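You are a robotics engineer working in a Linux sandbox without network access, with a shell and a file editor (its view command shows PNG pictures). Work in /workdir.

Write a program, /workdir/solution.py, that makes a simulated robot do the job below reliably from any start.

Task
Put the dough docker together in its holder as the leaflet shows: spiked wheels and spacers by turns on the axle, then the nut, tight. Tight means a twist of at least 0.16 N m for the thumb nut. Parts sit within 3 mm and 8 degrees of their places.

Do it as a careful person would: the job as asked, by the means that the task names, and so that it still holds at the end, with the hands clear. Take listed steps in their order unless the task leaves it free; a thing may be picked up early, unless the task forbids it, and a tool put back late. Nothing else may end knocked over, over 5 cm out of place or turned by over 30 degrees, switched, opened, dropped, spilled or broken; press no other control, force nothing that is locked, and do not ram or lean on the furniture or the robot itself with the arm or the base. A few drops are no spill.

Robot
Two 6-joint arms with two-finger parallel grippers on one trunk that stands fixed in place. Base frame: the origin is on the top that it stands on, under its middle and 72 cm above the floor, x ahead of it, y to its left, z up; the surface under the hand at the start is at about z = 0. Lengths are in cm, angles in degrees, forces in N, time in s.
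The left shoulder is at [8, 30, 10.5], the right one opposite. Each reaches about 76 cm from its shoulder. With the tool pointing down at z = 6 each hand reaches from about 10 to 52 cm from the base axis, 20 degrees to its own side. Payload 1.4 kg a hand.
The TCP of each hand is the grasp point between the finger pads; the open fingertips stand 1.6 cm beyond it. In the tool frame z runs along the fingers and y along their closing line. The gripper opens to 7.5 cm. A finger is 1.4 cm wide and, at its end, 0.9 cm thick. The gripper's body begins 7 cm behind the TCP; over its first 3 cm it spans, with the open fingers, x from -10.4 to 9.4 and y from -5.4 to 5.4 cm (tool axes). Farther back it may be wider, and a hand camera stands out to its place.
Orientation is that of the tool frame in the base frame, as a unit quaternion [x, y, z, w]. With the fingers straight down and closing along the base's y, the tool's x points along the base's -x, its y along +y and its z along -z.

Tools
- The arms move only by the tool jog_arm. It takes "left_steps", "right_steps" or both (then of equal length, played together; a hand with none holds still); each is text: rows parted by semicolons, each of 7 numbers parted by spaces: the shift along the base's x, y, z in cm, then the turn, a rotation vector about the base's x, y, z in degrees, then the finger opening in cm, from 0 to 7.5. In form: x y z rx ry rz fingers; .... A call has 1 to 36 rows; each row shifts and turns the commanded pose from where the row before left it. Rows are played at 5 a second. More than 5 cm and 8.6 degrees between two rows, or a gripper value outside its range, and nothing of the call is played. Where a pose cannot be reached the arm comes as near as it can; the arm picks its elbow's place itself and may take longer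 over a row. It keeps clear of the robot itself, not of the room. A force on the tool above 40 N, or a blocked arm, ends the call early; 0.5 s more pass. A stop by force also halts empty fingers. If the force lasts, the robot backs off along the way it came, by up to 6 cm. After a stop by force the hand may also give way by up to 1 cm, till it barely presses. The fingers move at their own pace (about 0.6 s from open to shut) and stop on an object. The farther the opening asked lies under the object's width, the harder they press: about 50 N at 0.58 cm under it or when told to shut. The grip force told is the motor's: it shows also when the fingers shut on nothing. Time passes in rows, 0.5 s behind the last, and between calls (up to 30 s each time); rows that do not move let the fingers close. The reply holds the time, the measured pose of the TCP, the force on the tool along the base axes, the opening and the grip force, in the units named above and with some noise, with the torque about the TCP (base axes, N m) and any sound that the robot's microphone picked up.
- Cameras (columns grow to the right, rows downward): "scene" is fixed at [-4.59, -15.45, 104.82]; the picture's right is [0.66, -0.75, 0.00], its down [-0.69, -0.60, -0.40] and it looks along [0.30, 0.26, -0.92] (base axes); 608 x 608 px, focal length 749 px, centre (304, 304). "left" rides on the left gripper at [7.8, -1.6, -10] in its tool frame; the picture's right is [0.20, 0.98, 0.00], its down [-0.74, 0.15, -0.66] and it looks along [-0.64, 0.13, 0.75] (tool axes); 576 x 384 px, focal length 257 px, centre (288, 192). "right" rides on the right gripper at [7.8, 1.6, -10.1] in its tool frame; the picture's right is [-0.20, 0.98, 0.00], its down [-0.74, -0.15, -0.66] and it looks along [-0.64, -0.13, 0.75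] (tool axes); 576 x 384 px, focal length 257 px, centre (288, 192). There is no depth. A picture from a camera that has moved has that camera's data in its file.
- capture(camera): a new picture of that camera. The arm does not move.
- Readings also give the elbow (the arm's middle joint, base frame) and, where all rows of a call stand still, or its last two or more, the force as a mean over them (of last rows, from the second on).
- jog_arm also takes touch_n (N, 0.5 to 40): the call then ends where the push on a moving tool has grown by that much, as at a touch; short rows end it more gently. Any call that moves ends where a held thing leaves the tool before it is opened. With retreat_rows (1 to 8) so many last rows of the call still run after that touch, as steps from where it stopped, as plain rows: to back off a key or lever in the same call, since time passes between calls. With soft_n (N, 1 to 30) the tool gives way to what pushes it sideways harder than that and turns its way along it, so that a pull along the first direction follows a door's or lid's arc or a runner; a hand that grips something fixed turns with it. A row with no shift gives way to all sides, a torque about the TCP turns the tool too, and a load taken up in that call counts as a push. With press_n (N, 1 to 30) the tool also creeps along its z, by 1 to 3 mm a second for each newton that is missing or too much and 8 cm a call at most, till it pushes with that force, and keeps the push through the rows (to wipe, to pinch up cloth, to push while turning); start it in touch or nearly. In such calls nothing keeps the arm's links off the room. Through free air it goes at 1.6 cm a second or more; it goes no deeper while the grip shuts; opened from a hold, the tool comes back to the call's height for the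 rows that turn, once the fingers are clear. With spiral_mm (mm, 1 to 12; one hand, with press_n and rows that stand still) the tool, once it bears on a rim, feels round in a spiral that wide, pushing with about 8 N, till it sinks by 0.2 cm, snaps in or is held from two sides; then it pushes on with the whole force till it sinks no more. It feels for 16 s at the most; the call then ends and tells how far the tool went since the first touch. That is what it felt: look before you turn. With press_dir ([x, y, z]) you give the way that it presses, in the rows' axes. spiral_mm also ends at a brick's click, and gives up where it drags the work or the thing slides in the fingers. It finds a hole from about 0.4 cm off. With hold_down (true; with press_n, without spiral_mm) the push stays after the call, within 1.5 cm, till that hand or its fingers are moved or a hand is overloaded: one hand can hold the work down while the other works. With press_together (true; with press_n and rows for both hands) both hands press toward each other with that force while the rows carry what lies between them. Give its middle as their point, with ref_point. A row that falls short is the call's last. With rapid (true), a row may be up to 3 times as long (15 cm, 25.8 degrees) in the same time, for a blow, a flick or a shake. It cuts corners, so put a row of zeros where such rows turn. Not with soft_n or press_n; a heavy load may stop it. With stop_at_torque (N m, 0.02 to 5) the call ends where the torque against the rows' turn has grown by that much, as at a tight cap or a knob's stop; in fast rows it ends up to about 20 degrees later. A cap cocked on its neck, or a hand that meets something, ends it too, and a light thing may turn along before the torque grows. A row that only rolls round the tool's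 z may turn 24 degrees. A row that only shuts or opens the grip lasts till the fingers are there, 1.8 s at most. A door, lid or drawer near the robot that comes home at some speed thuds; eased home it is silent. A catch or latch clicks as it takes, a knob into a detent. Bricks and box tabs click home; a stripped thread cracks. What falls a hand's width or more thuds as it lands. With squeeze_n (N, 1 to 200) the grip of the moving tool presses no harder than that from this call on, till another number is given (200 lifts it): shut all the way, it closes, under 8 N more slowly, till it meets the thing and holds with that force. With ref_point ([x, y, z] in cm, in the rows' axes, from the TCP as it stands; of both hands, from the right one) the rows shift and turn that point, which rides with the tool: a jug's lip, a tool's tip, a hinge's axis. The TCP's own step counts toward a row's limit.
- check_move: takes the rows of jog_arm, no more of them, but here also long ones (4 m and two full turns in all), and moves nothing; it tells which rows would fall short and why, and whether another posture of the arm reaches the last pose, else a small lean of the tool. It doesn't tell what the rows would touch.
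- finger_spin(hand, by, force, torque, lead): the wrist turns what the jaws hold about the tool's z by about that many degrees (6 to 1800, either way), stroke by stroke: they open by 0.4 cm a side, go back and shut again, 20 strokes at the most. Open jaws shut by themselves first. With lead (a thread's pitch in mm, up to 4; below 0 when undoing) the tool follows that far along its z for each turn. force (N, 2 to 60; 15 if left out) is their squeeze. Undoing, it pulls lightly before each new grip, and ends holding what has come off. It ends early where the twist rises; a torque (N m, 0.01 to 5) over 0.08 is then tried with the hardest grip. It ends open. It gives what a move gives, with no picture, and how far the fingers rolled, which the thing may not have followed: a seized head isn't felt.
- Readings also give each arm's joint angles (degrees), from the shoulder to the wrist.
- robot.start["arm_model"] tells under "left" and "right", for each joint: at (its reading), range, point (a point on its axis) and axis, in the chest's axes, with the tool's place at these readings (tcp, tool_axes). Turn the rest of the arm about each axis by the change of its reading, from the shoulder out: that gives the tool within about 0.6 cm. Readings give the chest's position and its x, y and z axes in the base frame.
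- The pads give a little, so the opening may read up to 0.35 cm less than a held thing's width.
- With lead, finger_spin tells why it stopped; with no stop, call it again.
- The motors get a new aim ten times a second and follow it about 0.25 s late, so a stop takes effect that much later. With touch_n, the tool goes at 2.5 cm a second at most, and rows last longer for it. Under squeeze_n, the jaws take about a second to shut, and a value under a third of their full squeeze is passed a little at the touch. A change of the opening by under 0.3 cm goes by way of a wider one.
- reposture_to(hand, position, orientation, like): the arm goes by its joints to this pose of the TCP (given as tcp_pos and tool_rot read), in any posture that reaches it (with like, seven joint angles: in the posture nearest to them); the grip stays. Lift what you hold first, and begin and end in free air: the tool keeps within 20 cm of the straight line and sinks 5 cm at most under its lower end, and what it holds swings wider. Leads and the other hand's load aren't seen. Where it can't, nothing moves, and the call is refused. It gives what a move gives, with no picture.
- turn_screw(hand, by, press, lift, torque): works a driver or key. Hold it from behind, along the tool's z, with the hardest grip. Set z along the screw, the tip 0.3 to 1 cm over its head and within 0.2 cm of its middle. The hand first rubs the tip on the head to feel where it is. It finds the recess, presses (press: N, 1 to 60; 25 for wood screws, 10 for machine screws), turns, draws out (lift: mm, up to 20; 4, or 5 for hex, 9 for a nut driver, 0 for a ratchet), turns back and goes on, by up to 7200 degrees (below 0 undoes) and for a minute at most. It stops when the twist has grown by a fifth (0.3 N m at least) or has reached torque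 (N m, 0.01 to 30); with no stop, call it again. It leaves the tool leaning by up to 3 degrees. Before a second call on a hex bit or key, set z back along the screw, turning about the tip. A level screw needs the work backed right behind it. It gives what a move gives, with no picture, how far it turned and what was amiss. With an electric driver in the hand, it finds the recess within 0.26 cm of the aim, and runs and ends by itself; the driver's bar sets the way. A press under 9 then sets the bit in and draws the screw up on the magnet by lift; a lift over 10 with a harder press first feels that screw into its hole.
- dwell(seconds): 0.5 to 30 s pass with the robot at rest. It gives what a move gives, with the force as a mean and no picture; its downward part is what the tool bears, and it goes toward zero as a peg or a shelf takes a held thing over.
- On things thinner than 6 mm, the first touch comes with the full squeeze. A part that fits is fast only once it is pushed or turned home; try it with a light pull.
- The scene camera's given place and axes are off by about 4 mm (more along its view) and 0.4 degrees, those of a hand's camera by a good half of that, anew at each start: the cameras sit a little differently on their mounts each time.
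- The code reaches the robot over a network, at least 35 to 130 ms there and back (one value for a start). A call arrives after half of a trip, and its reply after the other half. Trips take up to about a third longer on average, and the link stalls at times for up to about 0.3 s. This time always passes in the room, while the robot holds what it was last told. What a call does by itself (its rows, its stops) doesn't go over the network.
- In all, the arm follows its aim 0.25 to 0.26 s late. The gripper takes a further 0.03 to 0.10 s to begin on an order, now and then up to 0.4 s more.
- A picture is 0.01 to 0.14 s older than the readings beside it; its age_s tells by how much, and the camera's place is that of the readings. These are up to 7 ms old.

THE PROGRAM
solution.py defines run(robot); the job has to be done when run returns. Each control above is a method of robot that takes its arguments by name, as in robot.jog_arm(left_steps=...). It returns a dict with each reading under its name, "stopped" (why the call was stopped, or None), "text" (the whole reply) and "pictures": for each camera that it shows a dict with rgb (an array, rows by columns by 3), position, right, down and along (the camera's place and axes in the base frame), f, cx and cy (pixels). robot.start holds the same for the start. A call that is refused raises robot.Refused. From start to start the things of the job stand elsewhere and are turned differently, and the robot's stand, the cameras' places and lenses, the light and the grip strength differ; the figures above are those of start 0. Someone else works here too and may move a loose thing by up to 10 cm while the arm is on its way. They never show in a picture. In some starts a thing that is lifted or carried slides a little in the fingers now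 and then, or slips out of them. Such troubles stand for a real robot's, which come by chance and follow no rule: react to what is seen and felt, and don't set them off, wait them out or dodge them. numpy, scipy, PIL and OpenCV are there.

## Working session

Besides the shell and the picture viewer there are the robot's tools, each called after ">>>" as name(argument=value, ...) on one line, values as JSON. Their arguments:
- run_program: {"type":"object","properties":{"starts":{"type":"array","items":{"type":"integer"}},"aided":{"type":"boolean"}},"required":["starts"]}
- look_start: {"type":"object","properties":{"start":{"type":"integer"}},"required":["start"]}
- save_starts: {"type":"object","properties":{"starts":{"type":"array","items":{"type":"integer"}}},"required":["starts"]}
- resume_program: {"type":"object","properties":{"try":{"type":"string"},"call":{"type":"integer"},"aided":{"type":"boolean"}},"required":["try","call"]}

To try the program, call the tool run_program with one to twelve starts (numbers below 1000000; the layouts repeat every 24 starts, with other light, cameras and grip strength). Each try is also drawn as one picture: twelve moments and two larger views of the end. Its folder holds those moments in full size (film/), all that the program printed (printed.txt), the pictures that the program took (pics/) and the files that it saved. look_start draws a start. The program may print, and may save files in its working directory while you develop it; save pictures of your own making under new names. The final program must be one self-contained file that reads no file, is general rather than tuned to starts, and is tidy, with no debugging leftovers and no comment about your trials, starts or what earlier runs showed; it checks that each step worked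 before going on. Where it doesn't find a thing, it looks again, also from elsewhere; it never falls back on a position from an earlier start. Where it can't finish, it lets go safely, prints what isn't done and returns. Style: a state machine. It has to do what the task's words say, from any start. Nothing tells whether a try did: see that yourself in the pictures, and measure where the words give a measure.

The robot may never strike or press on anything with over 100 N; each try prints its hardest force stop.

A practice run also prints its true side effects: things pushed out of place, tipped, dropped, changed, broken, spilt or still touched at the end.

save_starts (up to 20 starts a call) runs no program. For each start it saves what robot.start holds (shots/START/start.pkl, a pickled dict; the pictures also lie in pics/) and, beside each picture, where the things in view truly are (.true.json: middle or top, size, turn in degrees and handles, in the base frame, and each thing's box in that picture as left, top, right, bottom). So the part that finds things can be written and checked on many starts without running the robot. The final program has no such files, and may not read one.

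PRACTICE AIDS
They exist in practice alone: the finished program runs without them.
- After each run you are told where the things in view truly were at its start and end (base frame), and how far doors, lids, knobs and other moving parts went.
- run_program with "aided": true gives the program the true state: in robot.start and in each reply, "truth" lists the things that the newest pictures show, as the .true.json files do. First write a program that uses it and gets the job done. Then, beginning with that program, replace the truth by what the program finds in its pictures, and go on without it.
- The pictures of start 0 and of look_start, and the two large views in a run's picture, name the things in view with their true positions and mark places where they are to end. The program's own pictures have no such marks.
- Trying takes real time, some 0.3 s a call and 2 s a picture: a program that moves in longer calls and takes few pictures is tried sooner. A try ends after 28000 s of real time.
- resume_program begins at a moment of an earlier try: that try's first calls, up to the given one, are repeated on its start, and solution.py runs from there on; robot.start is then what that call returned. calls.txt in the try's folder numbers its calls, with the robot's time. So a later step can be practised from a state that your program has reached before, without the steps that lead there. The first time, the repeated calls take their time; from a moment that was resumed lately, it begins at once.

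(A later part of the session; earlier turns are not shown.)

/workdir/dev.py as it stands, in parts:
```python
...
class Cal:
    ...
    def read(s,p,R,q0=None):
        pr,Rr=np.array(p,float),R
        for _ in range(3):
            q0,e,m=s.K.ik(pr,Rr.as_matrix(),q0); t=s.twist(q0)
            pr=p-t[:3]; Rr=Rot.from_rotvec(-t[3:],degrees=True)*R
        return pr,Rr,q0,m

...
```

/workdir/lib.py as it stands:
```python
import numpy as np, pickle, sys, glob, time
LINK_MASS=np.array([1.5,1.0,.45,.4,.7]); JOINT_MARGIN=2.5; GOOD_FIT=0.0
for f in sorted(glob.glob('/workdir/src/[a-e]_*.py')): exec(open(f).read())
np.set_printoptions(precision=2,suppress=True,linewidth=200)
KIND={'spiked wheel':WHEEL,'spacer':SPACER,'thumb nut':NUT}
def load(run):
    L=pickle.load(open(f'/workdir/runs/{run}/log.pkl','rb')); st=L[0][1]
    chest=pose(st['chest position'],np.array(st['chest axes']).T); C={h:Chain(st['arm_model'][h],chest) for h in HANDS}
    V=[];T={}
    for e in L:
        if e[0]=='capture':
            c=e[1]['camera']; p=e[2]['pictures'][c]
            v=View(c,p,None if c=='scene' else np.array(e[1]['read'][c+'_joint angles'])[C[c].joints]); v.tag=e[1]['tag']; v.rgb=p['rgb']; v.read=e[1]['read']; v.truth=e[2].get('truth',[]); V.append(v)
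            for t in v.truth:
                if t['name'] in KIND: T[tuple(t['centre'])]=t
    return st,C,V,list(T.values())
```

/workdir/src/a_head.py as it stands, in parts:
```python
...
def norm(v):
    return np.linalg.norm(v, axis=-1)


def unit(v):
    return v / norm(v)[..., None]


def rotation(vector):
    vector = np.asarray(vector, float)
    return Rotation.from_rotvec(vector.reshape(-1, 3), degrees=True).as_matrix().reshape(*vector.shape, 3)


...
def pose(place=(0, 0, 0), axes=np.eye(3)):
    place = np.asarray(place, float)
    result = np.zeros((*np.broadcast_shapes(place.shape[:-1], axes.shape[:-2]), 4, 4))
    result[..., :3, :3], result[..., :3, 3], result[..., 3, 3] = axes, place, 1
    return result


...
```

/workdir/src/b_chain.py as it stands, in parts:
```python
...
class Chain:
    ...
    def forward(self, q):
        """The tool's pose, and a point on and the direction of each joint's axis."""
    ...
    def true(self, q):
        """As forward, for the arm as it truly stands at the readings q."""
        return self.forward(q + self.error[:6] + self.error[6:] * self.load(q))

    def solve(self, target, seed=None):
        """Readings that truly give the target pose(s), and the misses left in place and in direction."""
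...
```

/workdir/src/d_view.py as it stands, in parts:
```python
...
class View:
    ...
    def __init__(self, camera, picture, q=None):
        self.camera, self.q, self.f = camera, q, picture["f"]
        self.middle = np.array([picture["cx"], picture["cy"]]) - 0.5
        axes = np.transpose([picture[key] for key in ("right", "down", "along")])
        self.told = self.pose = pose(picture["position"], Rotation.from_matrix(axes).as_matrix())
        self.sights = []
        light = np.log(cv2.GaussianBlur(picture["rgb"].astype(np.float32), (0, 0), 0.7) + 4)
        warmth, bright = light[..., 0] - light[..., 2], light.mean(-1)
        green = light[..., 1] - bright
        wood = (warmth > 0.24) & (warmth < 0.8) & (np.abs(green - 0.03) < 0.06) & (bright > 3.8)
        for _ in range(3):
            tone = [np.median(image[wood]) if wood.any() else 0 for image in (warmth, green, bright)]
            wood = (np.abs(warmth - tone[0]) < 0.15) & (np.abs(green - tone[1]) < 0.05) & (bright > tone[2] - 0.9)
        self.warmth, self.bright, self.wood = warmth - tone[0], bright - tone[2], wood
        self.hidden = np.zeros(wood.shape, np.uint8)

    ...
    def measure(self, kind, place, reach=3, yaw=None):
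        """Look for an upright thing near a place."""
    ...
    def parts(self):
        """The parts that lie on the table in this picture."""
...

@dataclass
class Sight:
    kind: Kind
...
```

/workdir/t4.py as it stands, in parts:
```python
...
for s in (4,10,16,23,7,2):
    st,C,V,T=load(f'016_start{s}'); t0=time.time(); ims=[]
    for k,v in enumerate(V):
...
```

```bash
cd /workdir; cat > src/e_world.py <<'EOF'


# ---------------------------------------------------------------- what is where, and how the readings err

MOUNT_DOUBT = [0.25] * 3 + [0.2] * 3
ARM_DOUBT = [2.0] * 6 + [0.0001, 0.1, 0.1, 0.3, 0.3, 0.3]
SCENE_DOUBT = [0.4] * 3 + [0.4, 0.4, 0.8]
SHAKE = np.array([0.06] * 3 + [0.02] * 3)       # what one picture's pose has of its own
SLOTS = {"left": slice(0, 18), "right": slice(18, 36), "scene": slice(36, 42)}


@dataclass(eq=False)
class Mark:
    """A thing that stands still while it is seen from several places."""
    kind: Kind
    place: np.ndarray
    yaw: float = 0.0
    there: bool = True
    sightings: int = 0
    failures: int = 0


class World:
    """Fits the places of the things and the errors of arms and cameras to all pictures together."""

    def __init__(self, chains):
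        self.chains, self.views, self.marks = chains, [], []
        self.errors = np.zeros(42)
        self.doubt = np.array((ARM_DOUBT + MOUNT_DOUBT) * 2 + SCENE_DOUBT)
        self.spread = np.diag(self.doubt ** 2)

    def loose(self, kind=None):
        return [m for m in self.marks if m.there and m.kind is not THREAD and kind in (None, m.kind)]

    def add(self, mark):
        self.marks.append(mark)
        self.spread = np.pad(self.spread, (0, 3))
        self.spread[-3:, -3:] = np.diag([1.0, 1.0, 0.0004])
        return mark

    def place_camera(self, view):
        """Set the view's true pose.  Returns how each error turns (radians) and shifts the camera."""
        errors = self.errors[SLOTS[view.camera]]
        view.pose = view.told @ pose(errors[-3:], rotation(errors[-6:-3]))
        turns, through = np.zeros((2, 0, 3))
        if view.camera in self.chains:
            chain = self.chains[view.camera]
            chain.error = errors[:12]
            tool, points, axes = chain.true(view.q)
            view.pose = tool @ np.linalg.inv(chain.forward(view.q)[0]) @ view.pose
            turns, through = np.vstack([axes, axes * chain.load(view.q)[:, None]]), np.vstack([points, points])
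        turns = np.radians(np.vstack([turns, view.pose[:3, :3].T]))
        shifts = np.cross(np.vstack([through, [view.pose[:3, 3]] * 3]), turns)
        return np.vstack([turns, np.zeros((3, 3))]), np.vstack([shifts, view.pose[:3, :3].T])

    def predict(self, view, marks):
        """The marks' pixels in a view, their slopes by all unknowns, and the covariance of their noise."""
        turns, shifts = self.place_camera(view)
        slopes, noise = np.zeros((len(marks), 2, len(self.spread))), []
        for slope, mark in zip(slopes, marks):
            by_place, column = view.slope(mark.place), 42 + 3 * self.marks.index(mark)
            slope[:, SLOTS[view.camera]] = -by_place @ (np.cross(turns, mark.place) + shifts).T
            slope[:, column:column + 3] = by_place
            noise += [0.2 ** 2 + (norm(by_place[0]) * (0.05 if mark.kind is THREAD else 0.012)) ** 2] * 2
        slopes = slopes.reshape(-1, len(self.spread))
        shake = slopes[:, SLOTS[view.camera]][:, -6:] * SHAKE * (view.camera in self.chains)
        return np.array([view.pixels(m.place) for m in marks]).ravel(), slopes, np.diag(noise) + shake @ shake.T

    def adjust(self, rounds=2):
        for _ in range(rounds):
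            heights = [(0, 0, (AXLE_TOP if m.kind is THREAD else m.kind.height / 2) - m.place[2]) for m in self.marks]
            weights = np.concatenate([self.doubt ** -2.0, np.tile([1, 1, 2500], len(self.marks))])
            normal, pull = np.diag(weights), weights * np.append(-self.errors, heights)
            for view in self.views:
                pixels, slopes, noise = self.predict(view, [s.mark for s in view.sights])
                miss = np.concatenate([s.pixel for s in view.sights]) - pixels
                if view.settled:
                    noise += np.diag(np.repeat(np.maximum(norm(miss.reshape(-1, 2)) - 1, 0) ** 2, 2))
                view.settled = True
                weighted = np.linalg.solve(noise, slopes).T
                normal, pull = normal + weighted @ slopes, pull + weighted @ miss
            self.spread = np.linalg.inv(normal)
            step = self.spread @ pull
            self.errors = self.errors + step[:42]
            for mark, shift in zip(self.marks, step[42:].reshape(-1, 3)):
                mark.place = mark.place + shift
        for view in self.views:
            self.place_camera(view)

    def pair(self, view, sights):
        """The largest set of (sight, mark) pairs that one camera pose explains."""
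        marks = [m for m in self.loose() if (m.place - view.pose[:3, 3]) @ view.pose[:3, 2] > 3]
        if not marks:
            return []
        pixels, slopes, noise = self.predict(view, marks)
        options = [(s, m, slice(2 * i, 2 * i + 2)) for s in sights for i, m in enumerate(marks) if s.kind is m.kind]

        def grow(option, expected, spread):
            pairs, total = [], 0.0
            while True:
                misfit = {}
                for k, (sight, mark, rows) in enumerate(options):
                    if all(sight is not s and mark is not m for s, m in pairs) and (pairs or k == option):
                        miss = sight.pixel - expected[rows]
                        misfit[k] = miss @ np.linalg.solve(spread[rows, rows], miss)
                if not misfit or min(misfit.values()) > 16:
                    return len(pairs) - total / 40, pairs
                sight, mark, rows = options[min(misfit, key=misfit.get)]
                gain = spread[:, rows] @ np.linalg.inv(spread[rows, rows])
                expected, spread = expected + gain @ (sight.pixel - expected[rows]), spread - gain @ spread[rows]
                pairs, total = pairs + [(sight, mark)], total + min(misfit.values())

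        spread = slopes @ self.spread @ slopes.T + 4 * noise
        return max((grow(k, pixels, spread) for k in range(len(options))), key=lambda t: t[0], default=(0, []))[1]
EOF
python - <<'EOF'
s=open('/workdir/src/d_view.py').read()
s=s.replace("        self.sights = []\n","        self.sights, self.settled = [], False\n")
s=s.replace("@dataclass\nclass Sight","@dataclass(eq=False)\nclass Sight")
open('/workdir/src/d_view.py','w').write(s)
EOF
cat > t5.py <<'EOF'
from lib import *
import lib
rec=[];ALL={}
for s in (4,10,16,23,7,2):
    st,C,V,T=load(f'016_start{s}'); t0=time.time()
    W=World(C)
    for t in T:
        m=W.add(Mark(KIND[t['name']],np.array(t['centre'],float))); m.place[2]=m.kind.height/2; m.true=m.place.copy(); m.tyaw=t['yaw']
    for k,v in enumerate(V):
        W.place_camera(v); ss=v.parts(); pr=W.pair(v,[g for g in ss if g.fit>.6])
        for g,m in pr: g.mark=m; v.sights.append(g)
        if pr: W.views.append(v); W.adjust()
        v.all=ss
    for v in V:
        W.place_camera(v)
        for g in v.all:
            ok=any(m.kind is g.kind and norm(v.pixels(m.place)-g.pixel)<4 for m in W.marks); rec.append((g.kind.name,g.fit,ok))
    for v in W.views:
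        for g in v.sights:
            n=v.measure(g.kind,g.mark.place,1,g.yaw if g.kind.period else None); g.pixel=n.pixel; g.yaw=n.yaw
    W.adjust(4)
    print(s,(time.time()-t0)/len(V),[len(v.sights) for v in V])
    for h in SLOTS: print('  ',h,W.errors[SLOTS[h]])
    print('   sd',np.sqrt(np.diag(W.spread))[:18])
    d=np.array([m.place-m.true for m in W.marks]); print('   marks',d.mean(0),d.std(0))
    for kind in(WHEEL,SPACER,NUT):
        r=np.array([g.pixel-v.pixels(g.mark.place) for v in W.views for g in v.sights if g.kind is kind and v.camera!='scene']); print('   res',kind.name,len(r),r.mean(0),r.std(0),np.abs(r).max(0))
    y=np.array([(g.yaw-g.mark.tyaw+15)%30-15 for v in W.views for g in v.sights if g.kind is WHEEL]); print('   yaw',y.mean(),y.std())
    ALL[s]=dict(errors=W.errors,marks=[(m.kind.name,m.place,m.true) for m in W.marks],obs=[[(W.marks.index(g.mark),g.pixel) for g in v.sights] for v in V])
pickle.dump(ALL,open('v/all.pkl','wb'))
for n in('wheel','spacer','nut'):
    for ok in(1,0): print(n,ok,np.histogram([r[1] for r in rec if r[0]==n and r[2]==ok],np.arange(0,1.01,.05))[0])
EOF
python t5.py
```

```text
4 0.7553205736752214 [10, 3, 3, 3, 6, 7, 4, 4, 3, 5, 1, 1, 3, 3, 1, 2, 3, 7, 7, 8, 9, 8, 6, 6, 6, 3, 2, 1, 1]
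   left [ 0.13 -0.56  0.07 -0.73  0.26  0.34  0.    0.05 -0.01 -0.06 -0.09 -0.    0.12  0.32  0.31 -0.11 -0.27  0.47]
   right [ 0.14 -0.35  0.76 -1.4  -0.45 -0.15  0.    0.05 -0.01 -0.06  0.27  0.02  0.1  -0.06 -0.02 -0.09 -0.01  0.21]
   scene [-0.08  0.34 -0.32  0.38 -0.49  0.14]
   sd [0.1  0.19 0.51 0.21 0.07 0.25 0.   0.01 0.08 0.18 0.28 0.3  0.09 0.16 0.19 0.07 0.08 0.04]
   marks [ 0.24 -0.    0.  ] [0.05 0.08 0.03]
   res wheel 55 [-0.05 -0.13] [0.83 0.64] [2.37 2.09]
   res spacer 43 [ 0.06 -0.03] [0.71 0.87] [1.99 2.1 ]
   res nut 18 [ 0.13 -0.16] [0.54 0.48] [1.45 1.27]
   yaw -0.43333333333333335 2.465540283363646
10 0.7705680785640594 [10, 4, 2, 4, 7, 9, 5, 4, 4, 5, 1, 1, 2, 3, 3, 2, 4, 7, 8, 9, 9, 9, 5, 5, 3, 3, 3, 1, 1, 3, 2]
   left [ 0.11  0.02  0.02  1.09 -0.76 -0.03  0.    0.    0.02 -0.09  0.11 -0.    0.17  0.03 -0.    0.04 -0.24  0.28]
   right [-0.59  0.25  0.71  1.67 -0.99 -0.63  0.    0.03 -0.08  0.34  0.35  0.03  0.28 -0.01 -0.1   0.2   0.06  0.39]
   scene [-0.7  -0.26  0.37 -0.13 -0.18  0.18]
   sd [0.1  0.16 0.5  0.2  0.06 0.25 0.   0.02 0.08 0.18 0.28 0.3  0.07 0.16 0.19 0.07 0.08 0.04]
   marks [-0.75 -0.22  0.  ] [0.04 0.11 0.04]
   res wheel 55 [ 0.09 -0.02] [0.82 0.78] [2.28 1.97]
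   res spacer 57 [0.09 0.04] [0.5  0.86] [1.03 2.29]
   res nut 16 [ 0.07 -0.16] [0.44 0.7 ] [0.87 1.88]
   yaw -0.21666666666666667 1.7329326459950933
16 0.584679298400879 [10, 1, 3, 5, 7, 7, 5, 5, 4, 5, 1, 1, 2, 4, 5, 6, 6, 7, 5, 3, 5, 1, 1, 3, 3]
   left [ 2.28 -0.21 -0.08 -2.69  2.35  2.48  0.    0.06  0.1   0.05  0.04  0.03  0.21  0.27  0.26 -0.2   0.17  0.22]
   right [-0.83 -0.55  1.06  0.91  1.92  5.16  0.    0.06 -0.04  0.14  0.26  0.03  0.2  -0.47 -0.32  0.03 -0.28 -0.13]
   scene [-0.33  0.17  1.6   0.17 -0.37 -0.09]
   sd [0.11 0.22 0.6  0.26 0.07 0.25 0.   0.02 0.08 0.2  0.28 0.3  0.08 0.16 0.19 0.08 0.1  0.06]
   marks [ 0.08 -0.38  0.  ] [0.34 0.25 0.03]
   res wheel 37 [0.09 0.07] [0.48 0.69] [1.32 1.77]
   res spacer 43 [-0.04 -0.  ] [0.46 0.54] [1.6  1.85]
   res nut 15 [ 0.01 -0.28] [0.54 0.74] [1.1  2.27]
   yaw -1.7142857142857142 0.7330859199209836
23 0.6266267710718615 [10, 3, 4, 6, 5, 8, 5, 4, 4, 2, 6, 6, 1, 1, 3, 8, 8, 9, 9, 8, 2, 3, 4, 7, 7, 7, 6, 3, 2]
   left [ 1.1   1.77 -0.43  1.39  2.98 -2.7   0.   -0.12  0.07 -0.09 -0.14 -0.01  0.11  0.12  0.19 -0.09 -0.02  0.18]
   right [ 2.    0.69  0.4  -0.86  1.71 -1.89  0.    0.02 -0.08 -0.03  0.22  0.02 -0.21  0.    0.06 -0.19  0.2  -0.45]
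   scene [-0.08 -1.1  -0.46  1.02 -0.46 -0.96]
   sd [0.13 0.22 0.54 0.21 0.08 0.26 0.   0.02 0.08 0.19 0.28 0.3  0.09 0.16 0.19 0.07 0.09 0.05]
   marks [-0.55  0.3  -0.  ] [0.22 0.14 0.05]
   res wheel 49 [0.19 0.  ] [0.81 0.86] [1.73 1.84]
   res spacer 74 [-0.03 -0.03] [0.67 0.8 ] [1.75 2.06]
   res nut 18 [-0.07 -0.25] [0.57 0.63] [1.4  1.76]
   yaw 1.3518518518518519 1.0212085688120176
7 0.6015877065987423 [3, 5, 5, 6, 8, 10, 5, 3, 4, 5, 6, 5, 2, 1, 1, 1, 3, 7, 7, 7, 9, 8, 5, 5, 3, 3, 3, 1, 0]
   left [-1.15 -0.23 -0.23  1.43 -0.34  0.41  0.    0.04  0.04  0.19  0.01  0.02  0.21 -0.04 -0.09  0.14 -0.43 -0.39]
   right [ 1.57 -0.47  0.19 -1.5   0.89  3.47  0.    0.06 -0.01  0.04  0.33  0.04 -0.02 -0.26 -0.23  0.11 -0.15 -0.79]
   scene [ 0.12 -0.6  -1.45  0.34  0.2   1.32]
   sd [0.1  0.17 0.48 0.18 0.06 0.25 0.   0.01 0.07 0.18 0.27 0.3  0.07 0.16 0.19 0.07 0.07 0.04]
   marks [-0.04  0.73  0.  ] [1.1  0.59 0.03]
   res wheel 54 [ 0.07 -0.08] [0.7  0.54] [2.25 1.66]
   res spacer 57 [ 0.03 -0.06] [0.5  0.67] [1.12 2.15]
   res nut 17 [ 0.09 -0.07] [0.4  0.41] [0.73 0.98]
   yaw 1.0925925925925926 0.7010182678054704
2 0.6219932802261845 [7, 3, 3, 4, 6, 7, 4, 4, 4, 4, 4, 3, 1, 1, 1, 1, 1, 6, 8, 7, 7, 8, 3, 4, 4, 6, 6, 4, 4, 1, 1]
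   left [-1.15  0.31 -0.08  2.37 -0.33 -2.14  0.    0.01 -0.09 -0.12  0.25 -0.    0.18  0.03 -0.    0.18 -0.36 -0.04]
   right [ 2.12 -0.21  0.61 -1.96  1.42  3.14  0.    0.05 -0.03  0.32  0.11  0.04 -0.26 -0.3  -0.23  0.11 -0.05 -0.07]
   scene [ 0.39 -0.7  -0.88  0.87 -0.31  0.22]
   sd [0.12 0.19 0.5  0.2  0.07 0.26 0.   0.02 0.08 0.18 0.28 0.3  0.09 0.16 0.19 0.07 0.09 0.05]
   marks [-0.37  0.6   0.  ] [0.39 0.22 0.04]
   res wheel 56 [ 0.09 -0.06] [0.73 0.8 ] [2.13 2.25]
   res spacer 48 [0.11 0.1 ] [0.59 1.  ] [1.5  2.28]
   res nut 16 [ 0.01 -0.32] [0.33 0.67] [0.58 2.17]
   yaw 1.4426229508196722 2.294145007807987
wheel 1 [  0   0   0   0   0   0   1   3   1   3   2   2  10   9  19  39  88 143  23   0]
wheel 0 [ 0  1 16 44 47 56 65 47 23 36 16  4  6  0  0  1  1  0  0  0]
spacer 1 [  0   0   0   0   0   0   0   0   1   0   3   1   1   0   3   0   3 134 198   0]
spacer 0 [0 0 0 0 0 0 0 2 7 4 4 5 2 1 0 0 0 0 2 0]
nut 1 [ 0  0  0  0  0  0  0  0  0  0  1  3  2  3  2  1  1 29 68  0]
nut 0 [ 0  0  0  4  8 24 25 37 33 37 14  7  6  4  9  1  1  0  0  0]
```

```bash
cd /workdir; cat > t6.py <<'EOF'
from lib import *
from scipy.optimize import least_squares
import re
ALL=pickle.load(open('v/all.pkl','rb'))
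def hist(s):
    H={'left':[],'right':[]}
    for l in open(f'runs/016_start{s}/out.txt'):
        m=re.findall(r'\[([^\]]*)\]',l); H[l.split()[0]].append(np.array(m[1].split(),float))
    return H
DATA={}
for s in ALL:
    st,C,V,T=load(f'016_start{s}'); A=ALL[s]; H=hist(s)
    for h in HANDS:
        D=[];k=0
        for v,o in zip(V,A['obs']):
            if v.camera!=h: continue
            while np.abs(H[h][k]-v.q).max()>2.5: k+=1
            sg=np.clip((H[h][k]-H[h][k-1])/1.5,-1,1)
            if o: D.append((v.q,v.told,v.f,v.middle,np.array([j for j,_ in o]),np.array([p for _,p in o]),sg,C[h].load(v.q),H[h][k]-v.q))
        DATA[s,h]=(C[h],D,np.array([m[2] for m in A['marks']]))
def fit(key,groups,show=False):
    C,D,X=DATA[key]; n=len(X)
    G={'off':[2.]*6,'flex':[1e-4,.2,.2,.5,.5,.5],'mount':[.3]*3+[.25]*3,'marks':[.03]*(2*n),'f':[.02],'k1':[.05],'pp':[3,3],'base':[1]*3+[.5]*3,'lash':[.3]*6,'link':[.2]*9,'sin':[.5]*12,'scale':[.02]*6,'free':([.5]*3+[.2]*3)*len(D),'lag':[.5]*6,'axes':[.4]*18}
    G={k:np.array(v,float) for k,v in G.items() if k in groups}; sd=np.concatenate(list(G.values())); idx=np.cumsum([0]+[len(v) for v in G.values()])
    q=np.array([d[0] for d in D]); told=np.array([d[1] for d in D]); sg=np.array([d[6] for d in D]); ld=np.array([d[7] for d in D]); lag=np.array([d[8] for d in D]); rel=np.linalg.inv(C.forward(q)[0])@told
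    vi=np.concatenate([[i]*len(d[4]) for i,d in enumerate(D)]); mi=np.concatenate([d[4] for d in D]); px=np.vstack([d[5] for d in D]); p0=C.points.copy(); t0=C.tool.copy(); a0=C.axes.copy()
    def res(x,full=False):
        P={k:(x*sd)[idx[i]:idx[i+1]] for i,k in enumerate(G)}; g=lambda k,m: P.get(k,np.zeros(m))
        qq=q+g('off',6)+g('flex',6)*ld+g('lash',6)*sg+g('sin',12)[:6]*np.sin(np.radians(q))+g('sin',12)[6:]*np.cos(np.radians(q))+g('scale',6)*(q-q.mean(0))+g('lag',6)*lag
        L=np.cumsum(g('link',9).reshape(3,3),0); C.points=p0+np.vstack([np.zeros((2,3)),L,L[-1:]]); C.tool=pose(L[-1])@t0; C.axes=unit(a0+np.radians(g('axes',18).reshape(6,3)))
        T=C.forward(qq)[0]@rel@pose(g('mount',6)[3:],rotation(g('mount',6)[:3])); C.points=p0; C.tool=t0; C.axes=a0
        T=pose(C.foot+g('base',6)[3:],rotation(g('base',6)[:3]))@pose(-C.foot)@T
        if 'free' in P: F=P['free'].reshape(-1,6); T=T@pose(F[:,3:],rotation(F[:,:3]))
        Y=X+np.c_[g('marks',2*n).reshape(n,2),np.zeros(n)]
        c=np.einsum('ni,nij->nj',Y[mi]-T[vi,:3,3],T[vi,:3,:3]); u=c[:,:2]/c[:,2:]; u=u*(1+g('k1',1)*(u**2).sum(1)[:,None])
        r=u*D[0][2]*(1+g('f',1))+D[0][3]+g('pp',2)-px
        if full: return r,P
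        return np.r_[r.ravel()/.25,x]
    x=least_squares(res,np.zeros(len(sd)),method='lm').x; r,P=res(x,True)
    if show: print(key,'%.2f'%r.std(),{k:v for k,v in P.items() if k not in('marks','free')})
    return r.std()
if __name__=='__main__':
    B=['off','flex','mount','marks']
    for ex in ([],['f'],['k1'],['f','k1'],['f','k1','pp'],['base'],['lash'],['lag'],['link'],['sin'],['scale'],['axes'],['free'],['free','f','k1']):
        print(ex,np.array([fit(k,B+ex) for k in DATA]))
EOF
python t6.py
```

```text
[] [0.7  0.51 0.67 0.66 0.62 0.62 0.85 0.61 1.34 1.16 0.81 0.71]
['f'] [0.64 0.47 0.65 0.66 0.56 0.62 0.84 0.6  1.34 1.15 0.8  0.67]
['k1'] [0.65 0.49 0.65 0.66 0.61 0.61 0.85 0.61 1.34 1.16 0.81 0.7 ]
['f', 'k1'] [0.59 0.43 0.64 0.65 0.56 0.61 0.84 0.59 1.34 1.14 0.8  0.66]
['f', 'k1', 'pp'] [0.6  0.42 0.63 0.64 0.55 0.61 0.84 0.58 1.33 1.13 0.8  0.63]
['base'] [0.48 0.42 0.42 0.45 0.27 0.33 0.35 0.43 1.19 1.06 0.38 0.4 ]
['lash'] [0.48 0.4  0.58 0.57 0.49 0.54 0.83 0.54 1.33 1.14 0.79 0.54]
['lag'] [0.49 0.43 0.6  0.6  0.53 0.54 0.82 0.59 1.32 1.15 0.76 0.62]
['link'] [0.47 0.44 0.59 0.64 0.49 0.58 0.75 0.52 1.31 1.1  0.74 0.6 ]
['sin'] [0.5  0.35 0.63 0.61 0.44 0.57 0.69 0.56 1.29 1.06 0.71 0.55]
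['scale'] [0.6  0.42 0.68 0.65 0.47 0.6  0.7  0.59 1.29 1.11 0.76 0.57]
['axes'] [0.47 0.41 0.5  0.44 0.48 0.35 0.58 0.38 1.3  1.25 0.57 0.54]
['free'] [0.16 0.24 0.16 0.14 0.17 0.08 0.15 0.1  1.13 0.98 0.13 0.16]
['free', 'f', 'k1'] [0.15 0.24 0.16 0.14 0.16 0.07 0.15 0.1  1.09 0.94 0.13 0.16]
```

```bash
cd /workdir; cat > t7.py <<'EOF'
from t6 import *
print(np.array([np.r_[m[1],m[2]] for m in ALL[7]['marks']]))
B=['off','flex','mount','marks','base']; K=[k for k in DATA if k[0]!=7]
for ex in ([],['f'],['lash'],['lag'],['link'],['sin'],['scale'],['axes'],['lash','f'],['lash','link'],['lash','sin'],['lash','axes'],['lash','lag']):
    print(ex,np.array([fit(k,B+ex) for k in K]))
for k in K: fit(k,B+['lash','f'],True)
EOF
python t7.py
```

```text
[[ 30.05  -4.53   0.64  30.2   -5.1    0.6 ]
 [ 21.07  21.63   0.7   21.7   21.3    0.7 ]
 [ 17.88 -16.09   0.63  17.7  -16.4    0.6 ]
 [ 28.42   0.16   0.64  28.6   -0.4    0.6 ]
 [ 36.03  31.18   0.69  36.9   30.6    0.7 ]
 [ 44.96  17.01   0.68  45.7   16.2    0.7 ]
 [ 41.25  -2.79   0.81  41.5   -3.8    0.85]
 [ 32.03  14.55   0.69  32.6   13.9    0.7 ]
 [ 21.43  -0.25   0.63  21.6   -0.7    0.6 ]
 [ 16.47   7.96   0.71  16.8    7.7    0.7 ]
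 [ 41.31  -3.02   0.78  38.    -5.5    0.85]]
[] [0.48 0.42 0.42 0.45 0.27 0.33 0.35 0.43 0.38 0.4 ]
['f'] [0.46 0.4  0.4  0.43 0.27 0.32 0.35 0.42 0.36 0.38]
['lash'] [0.26 0.31 0.27 0.25 0.21 0.15 0.24 0.25 0.25 0.29]
['lag'] [0.3  0.31 0.35 0.27 0.22 0.22 0.32 0.3  0.29 0.31]
['link'] [0.36 0.39 0.36 0.44 0.26 0.29 0.32 0.39 0.34 0.39]
['sin'] [0.41 0.31 0.35 0.38 0.26 0.22 0.33 0.37 0.34 0.37]
['scale'] [0.47 0.39 0.39 0.44 0.27 0.29 0.33 0.42 0.36 0.39]
['axes'] [0.35 0.32 0.35 0.3  0.25 0.25 0.31 0.37 0.33 0.36]
['lash', 'f'] [0.26 0.31 0.27 0.25 0.21 0.15 0.24 0.24 0.24 0.28]
['lash', 'link'] [0.25 0.3  0.27 0.25 0.2  0.14 0.24 0.24 0.24 0.27]
['lash', 'sin'] [0.25 0.27 0.25 0.21 0.2  0.11 0.23 0.22 0.22 0.26]
['lash', 'axes'] [0.22 0.28 0.24 0.23 0.2  0.14 0.22 0.21 0.2  0.24]
['lash', 'lag'] [0.24 0.3  0.25 0.24 0.19 0.14 0.24 0.23 0.21 0.26]
(4, 'left') 0.26 {'off': array([-0.12,  0.24, -1.53, -0.56, -0.08,  0.13]), 'flex': array([ 0.  ,  0.03,  0.18,  0.14, -0.07, -0.05]), 'mount': array([-0.09,  0.17,  0.1 , -0.04, -0.15,  0.28]), 'f': array([0.]), 'base': array([ 0.26, -1.04,  0.03, -0.27,  0.03, -0.4 ]), 'lash': array([-0.18,  0.01,  0.08,  0.07, -0.14, -0.02])}
(4, 'right') 0.31 {'off': array([ 0.05, -0.06,  0.43, -0.8 , -0.59, -0.05]), 'flex': array([ 0.  ,  0.04, -0.1 , -0.25,  0.05, -0.06]), 'mount': array([-0.02, -0.04, -0.01, -0.11, -0.3 ,  0.22]), 'f': array([0.]), 'base': array([-0.08, -0.44,  0.01, -0.29, -0.18, -0.09]), 'lash': array([-0.08, -0.02,  0.08,  0.06, -0.07,  0.01])}
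(10, 'left') 0.27 {'off': array([-0.17,  0.21,  0.26,  0.94, -0.93, -0.02]), 'flex': array([ 0.  ,  0.06, -0.06,  0.2 ,  0.06, -0.15]), 'mount': array([ 0.18, -0.1 , -0.19,  0.16, -0.18,  0.21]), 'f': array([0.]), 'base': array([ 0.24, -0.83,  0.04,  0.64,  0.14, -0.08]), 'lash': array([-0.12, -0.04,  0.06,  0.06, -0.09, -0.  ])}
(10, 'right') 0.25 {'off': array([-0.37,  0.54, -0.85,  2.15, -1.2 , -0.57]), 'flex': array([0.  , 0.03, 0.12, 0.24, 1.14, 0.  ]), 'mount': array([ 0.16,  0.09, -0.04,  0.15,  0.09,  0.3 ]), 'f': array([0.]), 'base': array([-0.09, -0.76, -0.09,  0.98,  0.05, -0.37]), 'lash': array([-0.14, -0.06,  0.01,  0.03, -0.06, -0.02])}
(16, 'left') 0.21 {'off': array([ 0.45,  0.21,  0.42, -3.04,  2.16,  2.39]), 'flex': array([ 0.  ,  0.08, -0.02,  0.47,  0.17,  0.04]), 'mount': array([ 0.32,  0.24,  0.21, -0.2 ,  0.08,  0.33]), 'f': array([-0.]), 'base': array([-0.05, -0.82, -0.11, -0.98,  0.04,  0.16]), 'lash': array([-0.13, -0.05,  0.03,  0.04, -0.07, -0.08])}
(16, 'right') 0.15 {'off': array([ 0.33, -0.04,  1.05,  1.07,  1.72,  5.07]), 'flex': array([ 0.  ,  0.06, -0.05, -0.08,  0.1 ,  0.01]), 'mount': array([ 0.15, -0.4 , -0.19,  0.02, -0.11, -0.26]), 'f': array([-0.]), 'base': array([ 0.25, -0.92,  0.08,  0.77, -0.02, -0.35]), 'lash': array([-0.16, -0.03,  0.01, -0.02, -0.11, -0.09])}
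(23, 'left') 0.24 {'off': array([ 1.1 ,  0.67,  0.47,  1.36,  2.69, -3.12]), 'flex': array([ 0.  , -0.01,  0.03, -0.13, -0.34, -0.08]), 'mount': array([-0.01, -0.16, -0.06, -0.06,  0.11,  0.14]), 'f': array([-0.]), 'base': array([ 0.58, -1.35, -0.28,  1.03, -0.4 , -0.39]), 'lash': array([-0.23, -0.03, -0.09, -0.09, -0.14, -0.07])}
(23, 'right') 0.24 {'off': array([ 0.34,  0.66,  1.21, -0.78,  1.28, -2.05]), 'flex': array([ 0.  ,  0.04, -0.2 ,  0.01,  0.09,  0.01]), 'mount': array([-0.12,  0.15,  0.13, -0.25, -0.09, -0.34]), 'f': array([-0.]), 'base': array([-0.12, -1.3 ,  0.08, -0.01,  0.31,  0.1 ]), 'lash': array([-0.19, -0.02,  0.1 ,  0.09, -0.14, -0.05])}
(2, 'left') 0.24 {'off': array([ 0.02,  0.57, -0.03,  1.79, -0.65, -2.12]), 'flex': array([ 0.  ,  0.06, -0.06,  0.21, -0.36,  0.04]), 'mount': array([ 0.38, -0.14, -0.14,  0.23, -0.33, -0.13]), 'f': array([0.01]), 'base': array([ 0.14, -1.19, -0.01,  0.98, -0.07, -0.01]), 'lash': array([-0.14, -0.02,  0.11,  0.12, -0.08, -0.01])}
(2, 'right') 0.28 {'off': array([ 0.52,  0.78, -0.33, -1.53,  1.16,  3.18]), 'flex': array([ 0.  ,  0.03,  0.02,  0.17,  0.51, -0.05]), 'mount': array([-0.21, -0.24, -0.12,  0.04, -0.01, -0.15]), 'f': array([0.]), 'base': array([ 0.15, -1.2 ,  0.13, -0.44, -0.2 , -0.31]), 'lash': array([-0.12, -0.03,  0.04,  0.04, -0.06, -0.06])}
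```

```bash
cd /workdir; cat > t8.py <<'EOF'
from t6 import *
for k,(C,D,X) in DATA.items():
    sg=np.array([d[6] for d in D]); lag=np.array([d[8] for d in D]); ld=np.array([d[7] for d in D]); o=[]
    for j in range(6):
        m=np.abs(sg[:,j])>.9; A=np.c_[np.ones(m.sum()),sg[m,j]]; x=np.linalg.lstsq(A,lag[m,j],rcond=None)[0]; o.append('%5.2f %4.2f (%.2f)'%(*x,(lag[m,j]-A@x).std()))
    print(k,' | '.join(o))
for s in (4,10,16,23,7,2):
    st=pickle.load(open(f'shots/{s}/start.pkl','rb')); print(st['left_tcp_pos'],st['right_tcp_pos'],st['left_joint angles'],st['right_joint angles'])
EOF
python t8.py
```

```text
(4, 'left')  0.15 0.35 (0.14) |  0.00 0.60 (0.16) | -0.29 0.58 (0.17) |  0.09 0.51 (0.20) |  0.06 0.58 (0.17) |  0.16 0.37 (0.17)
(4, 'right')  0.06 0.21 (0.10) | -0.04 0.66 (0.30) | -0.36 0.62 (0.17) |  0.14 0.68 (0.13) |  0.02 0.70 (0.12) |  0.09 0.55 (0.12)
(10, 'left')  0.16 0.20 (0.19) | -0.20 0.56 (0.17) | -0.01 0.46 (0.19) |  0.17 0.58 (0.20) | -0.02 0.52 (0.16) |  0.13 0.63 (0.14)
(10, 'right')  0.13 0.28 (0.10) |  0.01 0.67 (0.26) | -0.40 0.53 (0.29) |  0.16 0.35 (0.26) |  0.05 0.48 (0.12) |  0.06 0.54 (0.12)
(16, 'left')  0.15 0.10 (0.08) |  0.10 0.51 (0.12) | -0.31 0.43 (0.19) |  0.21 0.54 (0.14) |  0.07 0.42 (0.09) |  0.20 0.43 (0.06)
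(16, 'right')  0.24 0.23 (0.19) | -0.03 0.54 (0.15) | -0.16 0.57 (0.31) |  0.15 0.56 (0.26) |  0.10 0.59 (0.10) |  0.19 0.59 (0.18)
(23, 'left')  0.20 0.22 (0.20) | -0.05 0.47 (0.24) | -0.31 0.72 (0.29) |  0.20 0.72 (0.23) |  0.07 0.52 (0.16) |  0.15 0.50 (0.21)
(23, 'right')  0.11 0.34 (0.15) | -0.15 0.54 (0.30) | -0.14 0.59 (0.22) |  0.03 0.49 (0.20) | -0.03 0.47 (0.13) |  0.18 0.54 (0.11)
(7, 'left')  0.10 0.22 (0.13) | -0.15 0.50 (0.28) | -0.18 0.70 (0.27) |  0.12 0.63 (0.24) | -0.05 0.43 (0.12) |  0.02 0.57 (0.09)
(7, 'right')  0.14 0.29 (0.12) | -0.10 0.60 (0.30) | -0.26 0.50 (0.26) |  0.07 0.45 (0.24) |  0.00 0.47 (0.12) |  0.16 0.44 (0.14)
(2, 'left')  0.17 0.23 (0.10) |  0.00 0.53 (0.15) | -0.32 0.54 (0.13) |  0.11 0.57 (0.19) |  0.03 0.61 (0.09) |  0.12 0.44 (0.11)
(2, 'right')  0.17 0.29 (0.17) | -0.07 0.49 (0.25) | -0.14 0.38 (0.27) |  0.13 0.48 (0.20) |  0.00 0.36 (0.20) |  0.11 0.40 (0.16)
[39.72, 29.43, 11.59] [39.86, -29.44, 12.09] [0.6, 25.1, 0.0, 76.1, 79.5, 89.4, 0.6] [0.5, 26.1, 0.0, 73.5, 81.6, 89.3, 0.7]
[39.85, 29.45, 11.63] [39.85, -29.48, 12.08] [0.5, 25.0, 0.0, 76.0, 79.3, 89.3, 0.7] [0.5, 26.0, 0.0, 73.7, 81.4, 89.5, 0.7]
[39.4, 29.54, 11.63] [39.89, -29.55, 12.11] [0.4, 25.0, 0.0, 76.1, 80.2, 89.4, 0.6] [0.5, 26.0, 0.0, 73.7, 81.4, 89.2, -0.8]
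[39.88, 29.56, 11.57] [39.75, -29.52, 12.1] [0.5, 25.0, 0.0, 76.1, 79.1, 89.6, 0.6] [0.5, 26.1, 0.0, 73.5, 81.8, 89.5, 0.8]
[39.79, 29.51, 11.58] [39.78, -29.52, 12.17] [0.5, 25.0, 0.0, 76.1, 79.3, 89.5, 0.7] [0.5, 26.0, 0.0, 73.5, 81.8, 89.4, 0.1]
[39.84, 29.41, 11.61] [39.83, -29.46, 12.12] [0.6, 25.0, 0.0, 76.0, 79.2, 89.3, 0.7] [0.5, 26.1, 0.0, 73.5, 81.7, 89.4, 0.4]
```

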